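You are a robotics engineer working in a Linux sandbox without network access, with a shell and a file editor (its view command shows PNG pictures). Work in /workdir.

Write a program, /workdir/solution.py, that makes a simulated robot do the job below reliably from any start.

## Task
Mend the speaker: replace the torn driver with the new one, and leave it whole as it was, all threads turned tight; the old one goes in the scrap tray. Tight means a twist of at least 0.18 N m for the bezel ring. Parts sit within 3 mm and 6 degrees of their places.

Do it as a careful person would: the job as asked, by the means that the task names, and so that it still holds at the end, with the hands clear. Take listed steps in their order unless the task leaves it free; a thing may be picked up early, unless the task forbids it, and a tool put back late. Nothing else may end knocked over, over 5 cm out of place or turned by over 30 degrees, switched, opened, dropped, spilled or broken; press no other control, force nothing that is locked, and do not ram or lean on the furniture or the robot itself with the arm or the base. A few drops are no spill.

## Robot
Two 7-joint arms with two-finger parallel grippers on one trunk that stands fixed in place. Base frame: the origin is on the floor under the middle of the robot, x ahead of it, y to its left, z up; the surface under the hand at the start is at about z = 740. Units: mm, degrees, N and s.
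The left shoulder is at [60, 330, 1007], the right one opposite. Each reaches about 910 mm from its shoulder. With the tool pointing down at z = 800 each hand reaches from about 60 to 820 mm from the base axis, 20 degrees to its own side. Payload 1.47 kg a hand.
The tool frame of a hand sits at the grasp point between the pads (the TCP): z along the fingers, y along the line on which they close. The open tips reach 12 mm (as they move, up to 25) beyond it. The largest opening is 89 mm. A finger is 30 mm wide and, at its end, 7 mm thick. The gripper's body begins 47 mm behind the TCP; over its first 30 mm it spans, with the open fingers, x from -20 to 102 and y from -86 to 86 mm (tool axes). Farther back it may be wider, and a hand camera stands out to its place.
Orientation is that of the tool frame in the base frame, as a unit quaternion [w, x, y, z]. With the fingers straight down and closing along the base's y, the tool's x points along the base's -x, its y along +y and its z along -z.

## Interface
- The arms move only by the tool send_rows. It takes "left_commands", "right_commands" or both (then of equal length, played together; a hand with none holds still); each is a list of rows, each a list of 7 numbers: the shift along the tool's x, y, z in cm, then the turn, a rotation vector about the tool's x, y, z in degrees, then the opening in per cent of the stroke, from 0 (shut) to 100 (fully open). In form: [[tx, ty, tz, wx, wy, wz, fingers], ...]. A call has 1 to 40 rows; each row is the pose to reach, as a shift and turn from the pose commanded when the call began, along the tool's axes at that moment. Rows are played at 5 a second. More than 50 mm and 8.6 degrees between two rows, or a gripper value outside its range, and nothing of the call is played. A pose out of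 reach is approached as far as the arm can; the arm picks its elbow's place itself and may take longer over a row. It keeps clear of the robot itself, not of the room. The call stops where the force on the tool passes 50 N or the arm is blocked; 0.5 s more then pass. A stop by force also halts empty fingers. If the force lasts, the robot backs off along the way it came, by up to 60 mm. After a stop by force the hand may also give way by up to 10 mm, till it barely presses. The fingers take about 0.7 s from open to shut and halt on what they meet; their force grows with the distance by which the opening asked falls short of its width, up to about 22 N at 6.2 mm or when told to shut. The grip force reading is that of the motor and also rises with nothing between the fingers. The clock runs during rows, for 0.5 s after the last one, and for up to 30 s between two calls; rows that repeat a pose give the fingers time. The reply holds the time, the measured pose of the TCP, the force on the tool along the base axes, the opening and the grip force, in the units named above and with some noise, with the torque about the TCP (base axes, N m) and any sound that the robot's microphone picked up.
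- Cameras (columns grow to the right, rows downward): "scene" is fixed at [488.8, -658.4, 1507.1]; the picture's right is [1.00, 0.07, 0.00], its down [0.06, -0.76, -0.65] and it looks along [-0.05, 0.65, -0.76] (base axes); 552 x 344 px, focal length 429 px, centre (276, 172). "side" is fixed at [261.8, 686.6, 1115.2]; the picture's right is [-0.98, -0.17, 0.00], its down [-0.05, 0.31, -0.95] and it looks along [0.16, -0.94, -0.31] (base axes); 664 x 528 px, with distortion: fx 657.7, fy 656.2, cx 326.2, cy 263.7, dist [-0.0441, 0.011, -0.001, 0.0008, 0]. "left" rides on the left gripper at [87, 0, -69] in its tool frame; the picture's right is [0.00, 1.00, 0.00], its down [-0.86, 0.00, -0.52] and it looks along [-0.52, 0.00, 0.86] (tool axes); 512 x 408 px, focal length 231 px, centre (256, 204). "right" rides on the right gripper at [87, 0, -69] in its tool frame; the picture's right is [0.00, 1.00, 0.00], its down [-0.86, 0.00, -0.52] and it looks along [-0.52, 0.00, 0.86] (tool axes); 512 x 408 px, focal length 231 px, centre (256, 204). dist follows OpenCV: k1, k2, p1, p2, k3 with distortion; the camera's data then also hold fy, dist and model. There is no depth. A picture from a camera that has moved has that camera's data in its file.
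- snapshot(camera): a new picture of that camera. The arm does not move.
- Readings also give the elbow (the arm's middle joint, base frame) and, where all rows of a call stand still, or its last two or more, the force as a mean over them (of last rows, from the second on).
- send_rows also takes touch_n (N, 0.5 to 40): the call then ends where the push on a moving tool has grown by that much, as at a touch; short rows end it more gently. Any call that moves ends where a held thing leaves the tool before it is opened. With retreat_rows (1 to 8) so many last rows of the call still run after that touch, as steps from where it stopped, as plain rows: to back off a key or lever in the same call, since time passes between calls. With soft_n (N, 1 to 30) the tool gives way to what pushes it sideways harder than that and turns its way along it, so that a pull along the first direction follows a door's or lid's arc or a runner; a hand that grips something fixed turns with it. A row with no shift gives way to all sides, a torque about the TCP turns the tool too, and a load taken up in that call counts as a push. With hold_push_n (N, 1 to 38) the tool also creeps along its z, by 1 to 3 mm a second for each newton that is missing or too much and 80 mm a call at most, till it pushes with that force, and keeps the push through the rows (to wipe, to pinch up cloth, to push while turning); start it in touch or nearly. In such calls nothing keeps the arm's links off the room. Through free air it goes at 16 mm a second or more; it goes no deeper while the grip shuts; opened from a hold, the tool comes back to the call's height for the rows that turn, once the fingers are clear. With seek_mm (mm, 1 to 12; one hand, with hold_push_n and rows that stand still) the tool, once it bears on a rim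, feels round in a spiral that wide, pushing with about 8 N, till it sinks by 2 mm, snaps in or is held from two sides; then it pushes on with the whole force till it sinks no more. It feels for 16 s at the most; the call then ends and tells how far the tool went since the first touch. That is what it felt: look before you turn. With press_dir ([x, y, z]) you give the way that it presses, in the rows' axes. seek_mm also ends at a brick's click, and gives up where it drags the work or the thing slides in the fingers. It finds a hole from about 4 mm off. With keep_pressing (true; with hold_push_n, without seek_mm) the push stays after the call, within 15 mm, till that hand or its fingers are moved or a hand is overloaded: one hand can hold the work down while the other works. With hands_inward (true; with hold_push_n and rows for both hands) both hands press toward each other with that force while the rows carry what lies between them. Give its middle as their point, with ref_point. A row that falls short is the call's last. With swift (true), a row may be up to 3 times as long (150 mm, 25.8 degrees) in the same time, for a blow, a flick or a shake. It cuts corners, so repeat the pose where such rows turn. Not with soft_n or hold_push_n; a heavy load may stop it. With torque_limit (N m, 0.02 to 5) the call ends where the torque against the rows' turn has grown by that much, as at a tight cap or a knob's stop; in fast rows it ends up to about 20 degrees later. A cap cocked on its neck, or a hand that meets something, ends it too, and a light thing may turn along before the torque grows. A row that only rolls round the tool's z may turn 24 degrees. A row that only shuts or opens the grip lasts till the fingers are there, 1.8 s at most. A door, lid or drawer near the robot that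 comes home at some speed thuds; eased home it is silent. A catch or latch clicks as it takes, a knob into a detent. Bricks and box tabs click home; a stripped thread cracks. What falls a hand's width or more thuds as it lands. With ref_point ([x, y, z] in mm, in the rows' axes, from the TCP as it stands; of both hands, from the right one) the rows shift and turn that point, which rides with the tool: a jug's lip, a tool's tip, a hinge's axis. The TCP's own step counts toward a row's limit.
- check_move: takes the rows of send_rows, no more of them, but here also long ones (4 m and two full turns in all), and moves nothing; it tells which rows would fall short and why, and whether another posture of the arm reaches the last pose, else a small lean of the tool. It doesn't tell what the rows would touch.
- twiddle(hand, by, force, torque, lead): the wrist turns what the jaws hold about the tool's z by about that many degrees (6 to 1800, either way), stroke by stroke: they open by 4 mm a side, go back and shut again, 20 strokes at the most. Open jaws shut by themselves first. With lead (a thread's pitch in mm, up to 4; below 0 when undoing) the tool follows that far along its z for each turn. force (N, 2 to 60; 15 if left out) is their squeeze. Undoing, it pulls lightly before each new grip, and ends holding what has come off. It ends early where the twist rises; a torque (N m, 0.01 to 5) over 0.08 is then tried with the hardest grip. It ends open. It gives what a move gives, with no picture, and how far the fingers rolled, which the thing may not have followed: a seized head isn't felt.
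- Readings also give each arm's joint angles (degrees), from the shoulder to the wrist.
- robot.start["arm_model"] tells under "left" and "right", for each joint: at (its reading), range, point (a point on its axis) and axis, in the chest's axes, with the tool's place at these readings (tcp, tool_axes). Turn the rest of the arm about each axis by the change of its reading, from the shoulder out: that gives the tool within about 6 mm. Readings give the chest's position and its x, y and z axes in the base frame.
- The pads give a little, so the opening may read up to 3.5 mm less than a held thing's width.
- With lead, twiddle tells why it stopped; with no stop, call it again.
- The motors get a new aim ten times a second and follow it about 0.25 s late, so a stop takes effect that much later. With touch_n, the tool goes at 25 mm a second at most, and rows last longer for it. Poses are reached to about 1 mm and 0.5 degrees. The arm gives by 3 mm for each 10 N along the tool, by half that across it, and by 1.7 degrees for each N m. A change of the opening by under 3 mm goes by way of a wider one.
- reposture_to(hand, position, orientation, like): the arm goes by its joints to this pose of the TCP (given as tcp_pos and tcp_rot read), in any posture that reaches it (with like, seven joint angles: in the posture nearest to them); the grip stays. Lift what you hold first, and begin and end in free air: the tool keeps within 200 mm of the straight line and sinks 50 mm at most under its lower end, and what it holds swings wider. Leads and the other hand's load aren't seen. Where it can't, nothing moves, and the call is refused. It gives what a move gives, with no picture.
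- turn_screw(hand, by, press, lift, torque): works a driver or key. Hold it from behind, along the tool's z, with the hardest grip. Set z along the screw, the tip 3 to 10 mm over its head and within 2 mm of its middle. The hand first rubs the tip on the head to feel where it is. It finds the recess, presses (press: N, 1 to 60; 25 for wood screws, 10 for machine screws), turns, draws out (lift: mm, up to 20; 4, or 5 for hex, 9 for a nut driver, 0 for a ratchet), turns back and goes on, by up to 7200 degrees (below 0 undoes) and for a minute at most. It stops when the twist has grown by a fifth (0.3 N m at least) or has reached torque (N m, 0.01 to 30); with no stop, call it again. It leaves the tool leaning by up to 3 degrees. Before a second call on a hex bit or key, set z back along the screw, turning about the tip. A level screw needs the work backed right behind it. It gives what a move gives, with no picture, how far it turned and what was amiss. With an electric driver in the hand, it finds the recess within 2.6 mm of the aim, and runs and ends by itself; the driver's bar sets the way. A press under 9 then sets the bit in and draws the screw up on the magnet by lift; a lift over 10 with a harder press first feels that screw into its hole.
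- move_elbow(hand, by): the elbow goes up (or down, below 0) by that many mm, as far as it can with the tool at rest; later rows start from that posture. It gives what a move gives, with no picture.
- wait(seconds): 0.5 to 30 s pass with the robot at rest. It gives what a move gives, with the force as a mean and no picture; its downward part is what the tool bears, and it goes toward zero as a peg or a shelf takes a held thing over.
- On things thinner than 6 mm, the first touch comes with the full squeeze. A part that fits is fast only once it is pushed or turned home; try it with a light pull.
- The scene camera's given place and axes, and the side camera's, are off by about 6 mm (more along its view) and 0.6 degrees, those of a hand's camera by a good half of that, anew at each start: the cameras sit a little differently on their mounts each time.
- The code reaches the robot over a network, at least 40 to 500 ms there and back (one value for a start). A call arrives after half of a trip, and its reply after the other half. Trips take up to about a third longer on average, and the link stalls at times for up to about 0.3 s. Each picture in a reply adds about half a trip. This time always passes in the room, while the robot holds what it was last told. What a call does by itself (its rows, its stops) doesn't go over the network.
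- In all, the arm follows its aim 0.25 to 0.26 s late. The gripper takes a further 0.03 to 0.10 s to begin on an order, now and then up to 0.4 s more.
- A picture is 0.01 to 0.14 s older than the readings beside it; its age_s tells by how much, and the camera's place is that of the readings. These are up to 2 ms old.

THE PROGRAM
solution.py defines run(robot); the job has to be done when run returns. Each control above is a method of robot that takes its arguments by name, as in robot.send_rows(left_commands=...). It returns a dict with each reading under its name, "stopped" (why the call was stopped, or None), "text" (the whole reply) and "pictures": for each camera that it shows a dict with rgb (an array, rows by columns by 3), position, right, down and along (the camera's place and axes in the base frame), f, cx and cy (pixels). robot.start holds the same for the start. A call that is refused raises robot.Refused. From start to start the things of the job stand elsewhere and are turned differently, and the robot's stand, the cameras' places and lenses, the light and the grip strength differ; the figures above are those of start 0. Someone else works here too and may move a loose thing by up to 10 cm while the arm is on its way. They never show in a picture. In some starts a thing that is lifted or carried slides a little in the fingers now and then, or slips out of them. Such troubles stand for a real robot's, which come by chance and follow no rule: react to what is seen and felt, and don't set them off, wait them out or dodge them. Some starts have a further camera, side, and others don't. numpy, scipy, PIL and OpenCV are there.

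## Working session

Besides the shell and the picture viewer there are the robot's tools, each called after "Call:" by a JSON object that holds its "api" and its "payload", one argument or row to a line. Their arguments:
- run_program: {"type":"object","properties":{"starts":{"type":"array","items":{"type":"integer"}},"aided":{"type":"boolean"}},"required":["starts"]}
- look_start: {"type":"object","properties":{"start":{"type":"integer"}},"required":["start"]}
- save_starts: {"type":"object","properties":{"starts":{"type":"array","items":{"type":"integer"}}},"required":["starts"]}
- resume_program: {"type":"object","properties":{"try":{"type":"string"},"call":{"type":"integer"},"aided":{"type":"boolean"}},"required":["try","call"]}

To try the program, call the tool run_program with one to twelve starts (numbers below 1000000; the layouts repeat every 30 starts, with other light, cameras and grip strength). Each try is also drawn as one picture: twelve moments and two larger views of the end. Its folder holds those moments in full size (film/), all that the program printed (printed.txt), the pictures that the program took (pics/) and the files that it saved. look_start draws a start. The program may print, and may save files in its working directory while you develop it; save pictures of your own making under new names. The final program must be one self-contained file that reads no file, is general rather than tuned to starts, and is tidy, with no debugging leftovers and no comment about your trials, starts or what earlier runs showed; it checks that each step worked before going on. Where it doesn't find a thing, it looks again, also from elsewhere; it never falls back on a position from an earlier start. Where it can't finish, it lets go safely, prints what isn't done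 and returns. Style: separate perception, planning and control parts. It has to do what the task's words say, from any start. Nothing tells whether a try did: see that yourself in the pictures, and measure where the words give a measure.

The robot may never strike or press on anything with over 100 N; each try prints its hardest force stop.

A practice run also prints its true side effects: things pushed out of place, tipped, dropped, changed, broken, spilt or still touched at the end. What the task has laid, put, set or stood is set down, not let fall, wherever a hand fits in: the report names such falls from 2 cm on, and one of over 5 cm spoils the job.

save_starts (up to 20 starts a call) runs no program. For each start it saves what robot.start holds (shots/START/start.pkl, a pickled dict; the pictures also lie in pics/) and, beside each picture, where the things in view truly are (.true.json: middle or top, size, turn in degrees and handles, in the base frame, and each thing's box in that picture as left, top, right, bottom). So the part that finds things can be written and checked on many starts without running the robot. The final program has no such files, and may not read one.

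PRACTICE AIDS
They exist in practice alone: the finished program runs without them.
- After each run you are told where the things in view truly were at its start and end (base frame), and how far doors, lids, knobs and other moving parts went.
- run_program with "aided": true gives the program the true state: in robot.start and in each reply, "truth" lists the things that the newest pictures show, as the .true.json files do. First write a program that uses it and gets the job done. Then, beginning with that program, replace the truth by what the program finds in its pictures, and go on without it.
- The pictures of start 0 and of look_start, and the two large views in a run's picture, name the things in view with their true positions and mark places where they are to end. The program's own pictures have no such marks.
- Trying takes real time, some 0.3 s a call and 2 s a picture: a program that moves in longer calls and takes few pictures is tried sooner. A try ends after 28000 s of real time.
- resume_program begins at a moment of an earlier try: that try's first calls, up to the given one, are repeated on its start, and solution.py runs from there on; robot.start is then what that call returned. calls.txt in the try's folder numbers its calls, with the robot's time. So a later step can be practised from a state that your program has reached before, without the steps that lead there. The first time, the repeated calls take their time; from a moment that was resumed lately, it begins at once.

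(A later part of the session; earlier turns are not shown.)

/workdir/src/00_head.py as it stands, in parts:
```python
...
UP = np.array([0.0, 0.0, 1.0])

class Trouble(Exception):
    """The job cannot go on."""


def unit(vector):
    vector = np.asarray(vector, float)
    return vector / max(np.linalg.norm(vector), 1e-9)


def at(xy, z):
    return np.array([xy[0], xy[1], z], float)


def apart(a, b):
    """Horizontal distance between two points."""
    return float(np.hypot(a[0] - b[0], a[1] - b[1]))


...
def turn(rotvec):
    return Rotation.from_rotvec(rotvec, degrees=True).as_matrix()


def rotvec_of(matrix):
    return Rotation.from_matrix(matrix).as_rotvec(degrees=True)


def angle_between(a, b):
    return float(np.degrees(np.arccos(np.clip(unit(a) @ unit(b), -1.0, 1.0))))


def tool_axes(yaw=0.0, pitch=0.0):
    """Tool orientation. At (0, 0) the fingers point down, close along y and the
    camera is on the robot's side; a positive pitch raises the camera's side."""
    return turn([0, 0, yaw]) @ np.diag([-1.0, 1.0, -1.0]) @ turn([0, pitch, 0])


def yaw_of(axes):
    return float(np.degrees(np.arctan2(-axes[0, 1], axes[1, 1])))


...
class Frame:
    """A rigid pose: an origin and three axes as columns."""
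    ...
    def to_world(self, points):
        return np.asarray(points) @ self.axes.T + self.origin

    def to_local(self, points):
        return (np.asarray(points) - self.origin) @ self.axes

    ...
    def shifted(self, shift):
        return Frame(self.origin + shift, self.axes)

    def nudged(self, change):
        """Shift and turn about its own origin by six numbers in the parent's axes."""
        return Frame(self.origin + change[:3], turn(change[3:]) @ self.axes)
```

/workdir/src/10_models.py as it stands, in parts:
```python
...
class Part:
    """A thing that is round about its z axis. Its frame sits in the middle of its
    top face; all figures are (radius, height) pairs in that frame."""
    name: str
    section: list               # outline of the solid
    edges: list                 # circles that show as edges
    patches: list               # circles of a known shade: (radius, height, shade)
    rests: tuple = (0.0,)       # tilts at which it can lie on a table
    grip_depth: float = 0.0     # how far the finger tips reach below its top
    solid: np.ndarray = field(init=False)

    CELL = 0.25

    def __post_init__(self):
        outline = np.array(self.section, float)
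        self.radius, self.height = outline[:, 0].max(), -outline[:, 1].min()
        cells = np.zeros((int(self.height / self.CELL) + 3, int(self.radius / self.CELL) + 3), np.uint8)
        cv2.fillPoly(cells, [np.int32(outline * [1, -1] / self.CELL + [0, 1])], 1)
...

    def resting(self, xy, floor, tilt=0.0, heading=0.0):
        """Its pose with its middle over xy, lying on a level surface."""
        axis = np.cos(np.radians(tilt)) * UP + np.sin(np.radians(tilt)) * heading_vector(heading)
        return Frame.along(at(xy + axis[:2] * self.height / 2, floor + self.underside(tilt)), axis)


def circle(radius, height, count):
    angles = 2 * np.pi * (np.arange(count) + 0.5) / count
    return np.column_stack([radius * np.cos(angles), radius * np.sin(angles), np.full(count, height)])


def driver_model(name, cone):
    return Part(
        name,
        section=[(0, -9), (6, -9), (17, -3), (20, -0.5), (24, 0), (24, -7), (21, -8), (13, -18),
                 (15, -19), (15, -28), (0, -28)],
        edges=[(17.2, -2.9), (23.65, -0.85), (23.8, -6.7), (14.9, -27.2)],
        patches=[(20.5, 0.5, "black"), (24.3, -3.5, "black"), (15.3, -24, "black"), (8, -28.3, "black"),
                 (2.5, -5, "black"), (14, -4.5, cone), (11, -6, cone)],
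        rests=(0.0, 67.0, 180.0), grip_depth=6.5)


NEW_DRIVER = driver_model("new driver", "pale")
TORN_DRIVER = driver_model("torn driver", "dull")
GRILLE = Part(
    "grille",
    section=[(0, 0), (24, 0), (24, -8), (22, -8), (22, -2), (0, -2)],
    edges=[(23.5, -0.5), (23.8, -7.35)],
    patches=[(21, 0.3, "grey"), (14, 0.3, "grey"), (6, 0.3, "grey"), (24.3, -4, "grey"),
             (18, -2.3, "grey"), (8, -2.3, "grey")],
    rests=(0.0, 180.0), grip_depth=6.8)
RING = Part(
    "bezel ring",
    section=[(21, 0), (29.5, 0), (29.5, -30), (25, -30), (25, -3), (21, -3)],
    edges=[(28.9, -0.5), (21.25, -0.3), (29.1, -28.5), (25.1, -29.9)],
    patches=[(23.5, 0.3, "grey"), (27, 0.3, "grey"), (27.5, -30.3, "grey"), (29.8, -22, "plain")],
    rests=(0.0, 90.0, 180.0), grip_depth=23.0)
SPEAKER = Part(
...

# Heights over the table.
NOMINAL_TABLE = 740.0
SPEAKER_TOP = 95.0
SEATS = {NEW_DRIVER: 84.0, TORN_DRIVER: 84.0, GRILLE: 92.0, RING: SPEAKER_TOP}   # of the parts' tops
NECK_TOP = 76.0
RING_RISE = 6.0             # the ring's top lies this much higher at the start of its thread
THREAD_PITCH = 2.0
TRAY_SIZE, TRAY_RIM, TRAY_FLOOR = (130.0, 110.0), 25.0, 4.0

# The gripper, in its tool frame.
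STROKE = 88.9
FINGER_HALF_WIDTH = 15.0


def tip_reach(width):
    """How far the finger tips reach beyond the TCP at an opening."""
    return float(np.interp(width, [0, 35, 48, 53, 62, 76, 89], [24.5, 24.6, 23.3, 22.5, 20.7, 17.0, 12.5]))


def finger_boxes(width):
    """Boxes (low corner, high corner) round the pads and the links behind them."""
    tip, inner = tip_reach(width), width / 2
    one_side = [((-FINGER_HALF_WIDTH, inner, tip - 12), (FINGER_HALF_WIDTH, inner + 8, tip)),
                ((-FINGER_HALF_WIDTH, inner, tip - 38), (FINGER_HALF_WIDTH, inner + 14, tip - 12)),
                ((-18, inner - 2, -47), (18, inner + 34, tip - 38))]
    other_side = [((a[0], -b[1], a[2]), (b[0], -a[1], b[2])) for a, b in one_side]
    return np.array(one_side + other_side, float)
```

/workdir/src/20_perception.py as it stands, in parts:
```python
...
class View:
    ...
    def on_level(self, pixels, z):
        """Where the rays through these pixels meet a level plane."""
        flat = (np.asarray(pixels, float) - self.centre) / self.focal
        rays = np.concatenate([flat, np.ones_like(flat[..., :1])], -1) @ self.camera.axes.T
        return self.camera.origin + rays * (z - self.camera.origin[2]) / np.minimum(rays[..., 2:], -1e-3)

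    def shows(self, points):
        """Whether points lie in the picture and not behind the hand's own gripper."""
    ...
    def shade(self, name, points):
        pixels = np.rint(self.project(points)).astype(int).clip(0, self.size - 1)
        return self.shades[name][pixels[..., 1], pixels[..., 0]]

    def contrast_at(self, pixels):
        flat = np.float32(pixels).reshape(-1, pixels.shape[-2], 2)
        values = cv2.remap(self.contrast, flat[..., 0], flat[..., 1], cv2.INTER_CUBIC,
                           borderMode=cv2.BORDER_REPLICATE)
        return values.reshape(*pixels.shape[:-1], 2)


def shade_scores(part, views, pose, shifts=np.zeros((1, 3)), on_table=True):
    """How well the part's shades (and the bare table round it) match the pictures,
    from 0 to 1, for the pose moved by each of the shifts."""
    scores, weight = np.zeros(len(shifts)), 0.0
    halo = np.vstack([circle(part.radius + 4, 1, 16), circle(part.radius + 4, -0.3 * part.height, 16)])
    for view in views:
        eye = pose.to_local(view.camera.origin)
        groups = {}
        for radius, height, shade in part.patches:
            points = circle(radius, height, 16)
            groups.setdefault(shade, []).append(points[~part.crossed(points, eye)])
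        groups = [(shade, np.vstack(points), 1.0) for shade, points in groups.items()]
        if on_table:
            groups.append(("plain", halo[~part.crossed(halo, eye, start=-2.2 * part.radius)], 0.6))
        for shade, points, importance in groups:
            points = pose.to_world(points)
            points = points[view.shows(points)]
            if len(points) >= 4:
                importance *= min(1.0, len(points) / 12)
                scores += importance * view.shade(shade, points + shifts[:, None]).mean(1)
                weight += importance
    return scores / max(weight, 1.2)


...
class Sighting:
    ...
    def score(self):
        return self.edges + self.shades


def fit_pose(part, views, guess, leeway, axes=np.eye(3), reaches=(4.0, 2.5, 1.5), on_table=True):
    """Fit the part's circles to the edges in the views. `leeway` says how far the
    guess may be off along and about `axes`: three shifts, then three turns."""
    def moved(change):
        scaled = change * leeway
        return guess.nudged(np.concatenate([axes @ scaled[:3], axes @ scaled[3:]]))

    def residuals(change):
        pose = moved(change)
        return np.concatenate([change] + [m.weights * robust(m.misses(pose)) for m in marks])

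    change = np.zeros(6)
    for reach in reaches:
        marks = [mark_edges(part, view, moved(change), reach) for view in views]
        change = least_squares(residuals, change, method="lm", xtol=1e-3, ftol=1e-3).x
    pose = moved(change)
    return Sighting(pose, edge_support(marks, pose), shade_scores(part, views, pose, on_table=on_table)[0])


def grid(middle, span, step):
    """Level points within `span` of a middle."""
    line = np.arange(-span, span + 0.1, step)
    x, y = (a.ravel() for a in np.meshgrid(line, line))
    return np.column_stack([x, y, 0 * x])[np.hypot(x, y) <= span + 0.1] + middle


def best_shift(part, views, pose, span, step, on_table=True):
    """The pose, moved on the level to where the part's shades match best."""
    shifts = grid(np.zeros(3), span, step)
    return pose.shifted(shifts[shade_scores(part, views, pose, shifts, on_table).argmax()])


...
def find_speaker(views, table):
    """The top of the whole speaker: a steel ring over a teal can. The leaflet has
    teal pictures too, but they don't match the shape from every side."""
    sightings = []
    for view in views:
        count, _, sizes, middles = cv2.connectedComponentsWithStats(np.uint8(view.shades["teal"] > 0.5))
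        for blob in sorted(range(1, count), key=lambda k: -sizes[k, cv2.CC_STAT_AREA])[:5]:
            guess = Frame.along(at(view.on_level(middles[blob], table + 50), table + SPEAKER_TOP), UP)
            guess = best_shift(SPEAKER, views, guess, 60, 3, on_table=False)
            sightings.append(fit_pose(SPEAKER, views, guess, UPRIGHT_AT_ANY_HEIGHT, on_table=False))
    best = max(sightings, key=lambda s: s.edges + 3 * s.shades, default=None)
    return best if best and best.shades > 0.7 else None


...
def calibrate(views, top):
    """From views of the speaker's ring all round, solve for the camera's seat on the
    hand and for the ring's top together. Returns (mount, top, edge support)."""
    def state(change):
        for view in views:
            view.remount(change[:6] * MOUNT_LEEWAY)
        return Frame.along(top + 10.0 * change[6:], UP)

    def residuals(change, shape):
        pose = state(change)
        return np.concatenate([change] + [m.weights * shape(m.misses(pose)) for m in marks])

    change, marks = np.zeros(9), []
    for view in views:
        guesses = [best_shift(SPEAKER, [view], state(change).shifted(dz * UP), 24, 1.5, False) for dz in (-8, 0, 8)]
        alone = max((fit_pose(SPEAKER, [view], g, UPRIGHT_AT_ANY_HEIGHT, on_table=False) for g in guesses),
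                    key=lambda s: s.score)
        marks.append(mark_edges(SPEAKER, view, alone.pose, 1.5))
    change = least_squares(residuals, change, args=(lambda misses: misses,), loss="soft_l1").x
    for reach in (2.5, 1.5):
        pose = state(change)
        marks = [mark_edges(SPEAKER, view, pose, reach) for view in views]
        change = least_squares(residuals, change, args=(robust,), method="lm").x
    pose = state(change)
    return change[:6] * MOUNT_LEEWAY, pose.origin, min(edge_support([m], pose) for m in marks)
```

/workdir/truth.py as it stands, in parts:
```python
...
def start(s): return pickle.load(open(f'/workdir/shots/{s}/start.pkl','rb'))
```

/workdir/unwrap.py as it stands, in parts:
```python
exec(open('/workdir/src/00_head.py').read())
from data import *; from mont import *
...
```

```bash
cd /workdir && python3 - <<'EOF'
p='src/00_head.py'; s=open(p).read()
s=s.replace('''class Trouble(Exception):
    """The job cannot go on."""
''','''class Trouble(Exception):
    """The job cannot go on."""


class Setback(Exception):
    """A step went wrong in a way that another attempt may put right."""
''')
s=s.replace('''def yaw_of(axes):''','''def heading_of(vector):
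    return float(np.degrees(np.arctan2(vector[1], vector[0])))


def yaw_of(axes):''')
s=s.replace('''    def nudged(self, change):''','''    def raised(self, height):
        return self.shifted(height * UP)

    def change_to(self, other):
        """The six numbers that nudge this frame onto the other."""
        return np.concatenate([other.origin - self.origin, rotvec_of(other.axes @ self.axes.T)])

    def nudged(self, change):''')
open(p,'w').write(s)

p='src/10_models.py'; s=open(p).read()
s=s.replace("    grip_depth: float = 0.0     # how far the finger tips reach below its top\n",
"    pinch: float = 0.0          # the height at which the pads hold it\n    bite: float = 0.0           # how far the finger tips reach past that, gripping from above\n")
s=s.replace("grip_depth=6.5","pinch=-3.5, bite=3.2").replace("grip_depth=6.8","pinch=-4.0, bite=2.8").replace("grip_depth=23.0","pinch=-10.0, bite=13.0")
s=s.replace('''    def resting(self''','''    def outline(self, pose):
        """Points round the corners of its section."""
        return pose.to_world(np.vstack([circle(r, h, 20) for r, h in self.section if r > 10]))

    def resting(self''')
s=s[:s.index('# Heights over the table.')]+'''# Heights over the table.
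NOMINAL_TABLE = 740.0
SPEAKER_TOP = 95.0
SEATS = {NEW_DRIVER: 84.0, TORN_DRIVER: 84.0, GRILLE: 92.0, RING: SPEAKER_TOP}   # of the parts' tops
NECK_TOP = 76.0
RING_RISE = 6.0             # the ring's top lies this much higher at the start of its thread
THREAD_PITCH = 2.0

# Half length, half width and height of the holder's plate, its tabs and its jaws.
HOLDER_BLOCKS = [(63.0, 45.0, 10.0), (84.0, 12.0, 6.0), (53.0, 28.0, 40.0)]
TRAY_BLOCK = (65.0, 55.0, 25.0)
TRAY_FLOOR = 4.0
LEAFLET_HALF_WIDTH, LEAFLET_HEIGHT, LEAFLET_LEAN = 210.0, 265.0, 0.65   # lean: mm back per mm up


def rectangle(half_length, half_width, height, spacing=6.0):
    """Points along a level rectangle."""
    x = np.linspace(-half_length, half_length, int(2 * half_length / spacing) + 2)
    y = np.linspace(-half_width, half_width, int(2 * half_width / spacing) + 2)
    return np.array([(a, b, height) for a in x for b in y[[0, -1]]] + [(a, b, height) for a in x[[0, -1]] for b in y])


# The gripper, in its tool frame. Boxes are pairs of a low and a high corner.
STROKE = 88.9
FINGER_HALF_WIDTH = 15.0
BODY_BOXES = np.array([((-22, -86, -77), (30, 86, -47)), ((0, -55, -100), (104, 55, -47)),
                       ((-45, -60, -300), (60, 60, -77))], float)


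def tip_reach(width):
    """How far the finger tips reach beyond the TCP at an opening."""
    return float(np.interp(width, [0, 35, 48, 53, 62, 76, 89], [24.5, 24.6, 23.3, 22.5, 20.7, 17.0, 12.5]))


def finger_boxes(width):
    """Boxes round the pads and the links behind them."""
    tip, inner = tip_reach(width), width / 2
    one_side = [((-FINGER_HALF_WIDTH, inner, tip - 12), (FINGER_HALF_WIDTH, inner + 8, tip)),
                ((-FINGER_HALF_WIDTH, inner, tip - 38), (FINGER_HALF_WIDTH, inner + 14, tip - 12)),
                ((-18, inner - 2, -47), (18, inner + 34, tip - 38))]
    other_side = [((a[0], -b[1], a[2]), (b[0], -a[1], b[2])) for a, b in one_side]
    return np.array(one_side + other_side, float)


def gripper_boxes(width):
    return np.vstack([finger_boxes(width), BODY_BOXES])
'''
open(p,'w').write(s)

p='src/20_perception.py'; s=open(p).read()
s=s.replace("shifts=np.zeros((1, 3)), on_table=True):\n    \"\"\"How well the part's shades (and the bare table round it) match","ground=None, shifts=np.zeros((1, 3))):\n    \"\"\"How well the part's shades, and the ground's shade round it, match")
s=s.replace('''        if on_table:
            groups.append(("plain", halo''','''        if ground:
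            groups.append((ground, halo''')
s=s.replace("axes=np.eye(3), reaches=(4.0, 2.5, 1.5), on_table=True):","axes=np.eye(3), ground=None):")
s=s.replace("for reach in reaches:","for reach in (4.0, 2.5, 1.5):")
s=s.replace("shade_scores(part, views, pose, on_table=on_table)[0]","shade_scores(part, views, pose, ground)[0]")
s=s.replace("span, step, on_table=True):","span, step, ground=None):").replace("shade_scores(part, views, pose, shifts, on_table)","shade_scores(part, views, pose, ground, shifts)")
s=s.replace(", on_table=False","").replace("24, 1.5, False)","24, 1.5)")
s=s.replace("best.shades > 0.7","best.shades > 0.62")
s=s.replace('''        return self.edges + self.shades
''','''        return self.edges + self.shades

    @property
    def sure(self):
        return self.edges > 0.45 and self.shades > 0.55 and self.score > 1.2
''')
s=s.replace('''    def contrast_at(self, pixels):''','''    def shade_where_seen(self, name, points):
        return np.where(self.shows(points), self.shade(name, points), np.nan)

    def contrast_at(self, pixels):''')
s+='''

def mean_shade(views, name, points, unseen):
    """A shade at points, averaged over the views that show them."""
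    values = np.array([view.shade_where_seen(name, points) for view in views])
    counts = np.isfinite(values).sum(0)
    return np.where(counts > 0, np.nansum(values, 0) / np.maximum(counts, 1), unseen)


def find_holder(views, foot):
    """The holder's frame at the speaker's foot, with x along its length."""
    points = np.vstack([rectangle(length - 4, width - 4, height) for length, width, height in HOLDER_BLOCKS[:2]])
    frames = [Frame(foot, turn([0, 0, yaw])) for yaw in range(0, 180, 3)]
    return min(frames, key=lambda frame: mean_shade(views, "plain", frame.to_world(points), 0.5).mean())


def find_tray(views, table):
    """The tray's frame on the table. Its footprint is what looks yellow both at
    the level of its foot and at the level of its rim."""
    cell, found = 2.5, []
    line = np.arange(-400, 400, cell)
    for view in views:
        middle = view.on_level(view.centre, table)
        points = middle + np.stack(np.broadcast_arrays(line[None], line[:, None], 0.0), -1)
        yellow = (view.shade("yellow", points + 2 * UP) > 0.5) & (view.shade("yellow", points + TRAY_BLOCK[2] * UP) > 0.5)
        yellow = cv2.morphologyEx(np.uint8(yellow), cv2.MORPH_CLOSE, np.ones((5, 5), np.uint8))
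        for contour in cv2.findContours(yellow, cv2.RETR_EXTERNAL, cv2.CHAIN_APPROX_SIMPLE)[0]:
            xy, sides, yaw = cv2.minAreaRect(np.float32(line[contour[:, 0]]))
            misfit = abs(max(sides) - 2 * TRAY_BLOCK[0]) + abs(min(sides) - 2 * TRAY_BLOCK[1])
            yaw += 90 if sides[0] < sides[1] else 0
            found.append((misfit, Frame(middle + at(xy, 0), turn([0, 0, yaw]))))
    misfit, tray = min(found, key=lambda pair: pair[0], default=(np.inf, None))
    return tray if misfit < 35 else None


def tray_is_at(view, tray):
    """Whether the tray's rim shows where it was last seen."""
    rim = tray.to_world(rectangle(TRAY_BLOCK[0] - 10, TRAY_BLOCK[1] - 10, TRAY_BLOCK[2]))
    plain = view.shade_where_seen("plain", rim)
    return np.isfinite(plain).sum() > 10 and np.nanmean(plain) < 0.12


def find_leaflet(views, foot):
    """The foot line of the leaflet that leans behind the speaker, where bare table
    meets white paper. The frame's x points away under it, its y runs along it."""
    away, along = np.arange(50.0, 340.0, 3.0), np.arange(-450.0, 451.0, 10.0)
    points = np.stack(np.broadcast_arrays(away[:, None], along[None], 0.0), -1)
    best, leaflet = 6.0, None
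    for yaw in range(-30, 31, 2):
        frame = Frame(foot, turn([0, 0, yaw]))
        plain, pale = (mean_shade(views, name, frame.to_world(points), np.nan) for name in ("plain", "pale"))
        edge = np.nan_to_num(plain[:-4] * pale[4:] - 0.25)
        support = ndimage.uniform_filter1d(edge, 43, axis=1, mode="constant") * 43
        row, column = np.unravel_index(support.argmax(), support.shape)
        if support.max() > best:
            best, leaflet = support.max(), Frame(frame.to_world(points[row + 2, column]), frame.axes)
    return leaflet


def is_bare(views, spot, radius):
    """Whether one of the views shows nothing but table round a spot."""
    points = grid(spot, radius, 7.0)
    return any(np.nan_to_num(view.shade_where_seen("plain", points)).mean() > 0.94 for view in views)


AT_REST = np.array([8.0, 8.0, 0.3, 0.3, 0.3, 3.0])
ANY_WAY = np.array([8.0, 8.0, 6.0, 12.0, 12.0, 12.0])
IN_HAND = np.array([5.0, 0.5, 5.0, 0.7, 10.0, 0.7])


def confirm(part, views, pose, ground=None, span=15):
    """The part close to a pose, at that pose's height and tilt, or None."""
    guesses = (pose, best_shift(part, views, pose, span, 1.5, ground))
    best = max((fit_pose(part, views, guess, AT_REST, ground=ground) for guess in guesses), key=lambda s: s.score)
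    return best if best.sure else None


def find_in_hand(part, view, expected):
    """A held part, which can slide and swivel between the pads, or None."""
    axes = view.tool.axes
    best = fit_pose(part, [view], expected, IN_HAND, axes)
    if best.edges < 0.7:
        for x, z, swivel in itertools.product((-8, -4, 0, 4, 8), (-3, 1, 5, 9), (-14, 0, 14)):
            guess = expected.nudged(np.concatenate([axes @ [x, 0, z], axes @ [0, swivel, 0]]))
            best = max(best, fit_pose(part, [view], guess, IN_HAND, axes), key=lambda s: s.score)
    return best if best.sure else None


def ways_to_lie(part, xy, floor, tilts, spacing):
    """The part's poses over xy at each tilt, with headings `spacing` degrees apart."""
    return [part.resting(xy, floor, tilt, heading) for tilt in tilts
            for heading in (range(0, 360, spacing) if 0 < tilt < 180 else [0])]


def spot_part(part, view, places):
    """Where the part may lie in a view from high up, the likeliest first.
    `places` holds (point on the ground, the ground's shade) for each place to try."""
    patch, scored = grid(np.zeros(3), 14, 4.0), []
    for point, ground in places:
        probes = point + patch + part.height / 2 * UP
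        if np.nan_to_num(1 - view.shade_where_seen(ground, probes)).mean() > 0.25:
            for pose in ways_to_lie(part, point[:2], point[2], part.rests, 30):
                shifts = grid(np.zeros(3), 18, 3.0)
                scores = shade_scores(part, [view], pose, ground, shifts)
                scored.append((scores.max(), pose.shifted(shifts[scores.argmax()]), ground))
    scored.sort(key=lambda entry: -entry[0])
    sightings = [fit_pose(part, [view], pose, AT_REST, ground=ground) for _, pose, ground in scored[:30]]
    distinct = []
    for sighting in sorted(sightings, key=lambda s: -s.score):
        if all(apart(sighting.pose.origin, other.pose.origin) > 35 for other in distinct):
            distinct.append(sighting)
    return [sighting for sighting in distinct if sighting.score > 0.9]


def make_out(part, views, guesses, ground):
    """The pose that fits several close views best, starting from many guesses, or None."""
    shifts, scored = grid(np.zeros(3), 21, 3.0), []
    for guess in guesses:
        scores = shade_scores(part, views, guess, ground, shifts)
        scored.append((scores.max(), guess.shifted(shifts[scores.argmax()])))
    scored.sort(key=lambda entry: -entry[0])
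    sightings = []
    for _, guess in scored[:10]:
        for _ in range(2):
            sighting = fit_pose(part, views, guess, ANY_WAY, ground=ground)
            guess = sighting.pose
        sightings.append(sighting)
    best = max(sightings, key=lambda s: s.score)
    return best if best.sure else None
'''
open(p,'w').write(s)
EOF
cat > src/30_planning.py <<'EOF'


# =============================================================================
# Planning
# =============================================================================

@dataclass
class Scene:
    """What is known of the table and the things on it."""
    table: float = NOMINAL_TABLE
    holder: Frame = None        # on the table, under the speaker's middle
    tray: Frame = None
    leaflet: Frame = None
    parts: dict = field(default_factory=dict)       # where each part was last seen or left
    survey: list = field(default_factory=list)      # views of the table from high up

    def seat(self, part):
        return Frame.along(self.holder.origin + SEATS[part] * UP, UP)

    def on_speaker(self, point):
        return apart(point, self.holder.origin) < 40 and point[2] > self.table + 60

    def in_tray(self, point, margin=0.0):
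        return self.tray is not None and (np.abs(self.tray.to_local(point)[:2]) < np.add(TRAY_BLOCK[:2], margin)).all()

    def on_holder(self, point, margin=0.0):
        return (np.abs(self.holder.to_local(point)[:2]) < np.add(HOLDER_BLOCKS[0][:2], margin)).all()

    def under_leaflet(self, point):
        if self.leaflet is None:
            return False
        away, along, _ = self.leaflet.to_local(point)
        return away > 0 and abs(along) < LEAFLET_HALF_WIDTH

    def ground(self, point):
        """The point of the table, the tray or the holder's plate under a point, and its shade."""
        if self.in_tray(point):
            return at(point, self.table + TRAY_FLOOR), "yellow"
        if self.on_holder(point):
            return at(point, self.table + HOLDER_BLOCKS[0][2]), None
        return at(point, self.table), "plain"

    def obstacles(self, without=None):
        """Points on everything that a hand could run into, but for one part."""
        fixed = [rectangle(*block) for block in HOLDER_BLOCKS] + [circle(32, z, 30) for z in (48, 56, 63)]
        clouds = [self.holder.to_world(np.vstack(fixed + [circle(24, NECK_TOP, 24)]))]
        clouds += [part.outline(pose) for part, pose in self.parts.items() if part is not without]
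        if self.tray is not None:
            clouds.append(self.tray.to_world(rectangle(*TRAY_BLOCK)))
        if self.leaflet is not None:
            along = np.arange(-LEAFLET_HALF_WIDTH - 15, LEAFLET_HALF_WIDTH + 16, 15)
            face = [(LEAFLET_LEAN * z, y, z) for z in np.arange(5, LEAFLET_HEIGHT + 10, 15) for y in along]
            clouds.append(self.leaflet.to_world(face))
        return np.vstack(clouds)


def clearance(tool, boxes, obstacles):
    """The gap between boxes that ride with the tool and the nearest obstacle; below 0 inside."""
    local = tool.to_local(obstacles)[:, None]
    return float(np.maximum(boxes[:, 0] - local, local - boxes[:, 1]).max(-1).min())


def lowest_corner(tool, boxes):
    return tool.origin[2] + float((boxes * tool.axes[2]).min(1).sum(1).min())


def raised_clear(tool, boxes, obstacles, floor, margin=12.0):
    """The tool's pose, raised till its boxes are over `floor` and clear of all obstacles."""
    tool = tool.raised(max(0.0, floor - lowest_corner(tool, boxes)))
    for _ in range(100):
        gap = clearance(tool, boxes, obstacles)
        if gap >= margin:
            break
        tool = tool.raised(max(3.0, margin - gap))
    return tool


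def route(start, goal, yaws, boxes, obstacles, floor):
    """Poses from over the start to over the goal, turning from the first of the yaws
    to the second, no higher than the floor and the obstacles on the way call for."""
    leans = [rotvec_of(tool_axes(yaw).T @ pose.axes) for yaw, pose in zip(yaws, (start, goal))]
    distance = apart(start.origin, goal.origin)
    count = int(max(distance / 30, (abs(yaws[1] - yaws[0]) + np.linalg.norm(leans[1] - leans[0])) / 15)) + 2
    shares, poses = np.linspace(0, 1, count), []
    for share in shares:
        origin = at(start.origin + share * (goal.origin - start.origin), min(start.origin[2], goal.origin[2]))
        axes = tool_axes(yaws[0] + share * (yaws[1] - yaws[0])) @ turn(leans[0] + share * (leans[1] - leans[0]))
        poses.append(raised_clear(Frame(origin, axes), boxes, obstacles, floor))
    heights = np.array([pose.origin[2] for pose in poses])
    heights = ndimage.maximum_filter1d(heights, 3, mode="nearest")
    heights[[0, -1]] = np.maximum(heights[[0, -1]], [start.origin[2], goal.origin[2]])
    heights = (heights - distance * np.abs(shares[:, None] - shares)).max(1)
    return [Frame(at(pose.origin, z), pose.axes) for pose, z in zip(poses, heights)]


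PITCH_RANGE = (-25.0, 66.0)     # how far the hand can lean close to the table
EASY_YAW = 20.0                 # toward the hand's own side, where its wrist has room both ways


def yaw_choices(outward):
    """Yaws that the wrist can take, each with a cost for leaving the easy one."""
    return [(outward * yaw, abs(yaw - EASY_YAW) / 40) for yaw in range(-10, 261, 15)]


def open_width(part):
    return 2 * part.radius + 15


def grip_pose(part, pose, axes, floor):
    """The tool's pose for holding a part, with the finger tips kept off the floor,
    and how much of their usual reach past the pinch that costs."""
    pinch = pose.to_world([0, 0, part.pinch])
    bite = part.bite if angle_between(-axes[:, 2], pose.axis) < 10 else 9.0
    corner = FINGER_HALF_WIDTH * abs(axes[2, 0]) + (open_width(part) / 2 + 7) * abs(axes[2, 1])
    possible = min(bite, (pinch[2] - floor - 1.2 - corner) / max(-axes[2, 2], 0.1))
    return Frame(pinch + axes[:, 2] * (possible - tip_reach(2 * part.radius)), axes), min(bite, part.bite) - possible


def grip_orientations(pose, outward):
    """Tool axes for gripping a part, each with a cost. A part that lies on its side is
    best gripped with the hand leaning so that leaning the other way stands it up."""
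    if not 40 < pose.tilt < 140:
        up = pose.axis * np.sign(pose.axis[2])
        lean = turn(unit(np.cross(UP, up)) * angle_between(UP, up))
        return [(lean @ tool_axes(yaw), cost) for yaw, cost in yaw_choices(outward)]
    options = []
    for way, yaw in ((-1, heading_of(pose.axis)), (1, heading_of(pose.axis) + 180)):
        for pitch in np.linspace(*PITCH_RANGE, 14):
            then = pitch + way * pose.tilt
            rights_it = PITCH_RANGE[0] - 3 <= then <= PITCH_RANGE[1] + 3
            options.append((tool_axes(yaw, pitch), abs(pitch) / 30 + (0 if rights_it else 6)))
    return options


def rank_by_room(options, width, obstacles):
    """Tool poses, given with their costs, ordered by cost and by the room round the hand."""
    boxes = gripper_boxes(width)
    return [tool for tool, _ in sorted(options, key=lambda o: o[1] - 1.5 * min(clearance(o[0], boxes, obstacles), 8.0))]


def plan_grips(scene, part, pose, outward):
    """Tool poses for gripping a part, the best first."""
    floor, options = scene.ground(part.middle(pose))[0][2], []
    for axes, cost in grip_orientations(pose, outward):
        tool, lost_bite = grip_pose(part, pose, axes, floor)
        options.append((tool, cost + 3 * max(lost_bite, 0.0)))
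    if scene.on_speaker(pose.origin) and pose.tilt < 5:
        return [tool for tool, _ in sorted(options, key=lambda option: option[1])]
    return rank_by_room(options, open_width(part), scene.obstacles(without=part))


def swivel_of(grasp):
    """The pitch of the hand at which a part held this way is upright."""
    return float(np.degrees(np.arctan2(grasp.axis[0], -grasp.axis[2])))


def tool_for(grasp, origin, axes):
    """The tool's pose that puts the top of the held part at `origin`."""
    return Frame(origin - axes @ grasp.origin, axes)


def free_spots(scene, part, near, room):
    """Bare places on the table with room round them, the handiest first."""
    others = scene.obstacles(without=part)
    others = others[others[:, 2] < scene.table + 100]
    ranked = []
    for spot in grid(scene.holder.origin, 320, 20.0):
        forward = spot[0] - scene.holder.origin[0]
        if -125 <= forward <= 20 and apart(spot, scene.holder.origin) > 125 and not scene.in_tray(spot):
            gap = np.hypot(*(others - spot)[:, :2].T).min()
            if gap > 50:
                ranked.append((apart(spot, near) + 4 * max(room - gap, 0) + max(-forward - 70, 0), spot))
    return (spot for _, spot in sorted(ranked, key=lambda entry: entry[0]) if is_bare(scene.survey, spot, 42))


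def plan_set_down(scene, part, grasp, spot, outward):
    """Tool poses that rest the held part on a spot: upright where the hand can lean
    that far, else as it lies in the hand. The best come first."""
    pitch = swivel_of(grasp)
    if not PITCH_RANGE[0] - 6 <= pitch <= PITCH_RANGE[1] + 6:
        tilt = min(part.rests[1:], key=lambda rest: abs(rest - abs(pitch)))
        pitch = np.clip(pitch - np.sign(pitch) * tilt, *PITCH_RANGE)
    options = []
    for yaw, cost in yaw_choices(outward):
        axes = tool_axes(yaw, pitch)
        axis = axes @ grasp.axis
        pose = part.resting(spot[:2], spot[2], angle_between(axis, UP), heading_of(axis))
        options.append((tool_for(grasp, pose.origin, axes), cost))
    return rank_by_room(options, open_width(part), scene.obstacles(without=part))


def lookouts(scene, near):
    """Places to look for a part from: over where it was, then all over the table."""
    middle = scene.holder.origin
    sweep = [middle + [x, y, 0] for x in (-110, 50) for y in (-420, -200, 0, 200, 420)]
    return [near] + sorted(sweep, key=lambda point: apart(point, near))


def places_to_try(scene, part, middle, span):
    """Points of the ground round `middle` on which a part could lie, with their shades."""
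    taken = [other.middle(pose) for other, pose in scene.parts.items() if other is not part]
    points = [point for point in grid(middle, span, 24.0)
              if not scene.under_leaflet(point) and apart(point, scene.holder.origin) > 45
              and all(apart(point, other) > 20 for other in taken)]
    return [(scene.ground(point)[0], "yellow" if scene.in_tray(point) else "plain") for point in points]


def poses_to_try(scene, part, point):
    """Ways in which a part may lie at a point, and the shade of the ground there."""
    leaning = (22.0, 45.0, 158.0)
    if scene.on_speaker(point):
        below = [SEATS[other] for other, pose in scene.parts.items()
                 if other is not part and scene.on_speaker(pose.origin)]
        floors = np.arange(SEATS[part] - part.height, max(below + [NECK_TOP]) + 1, 6.0)
        return [pose for floor in floors for pose in
                ways_to_lie(part, point[:2], scene.table + floor, (0.0, 22.0, 180.0), 45)], None
    spot, ground = scene.ground(point)
    crowded = scene.on_holder(point, 45) or scene.in_tray(point, 30)
    tilts = part.rests + (leaning if crowded else ())
    return ways_to_lie(part, spot[:2], spot[2], tilts, 20 if not crowded else 30), ground
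EOF
```

```text
(no output)
```

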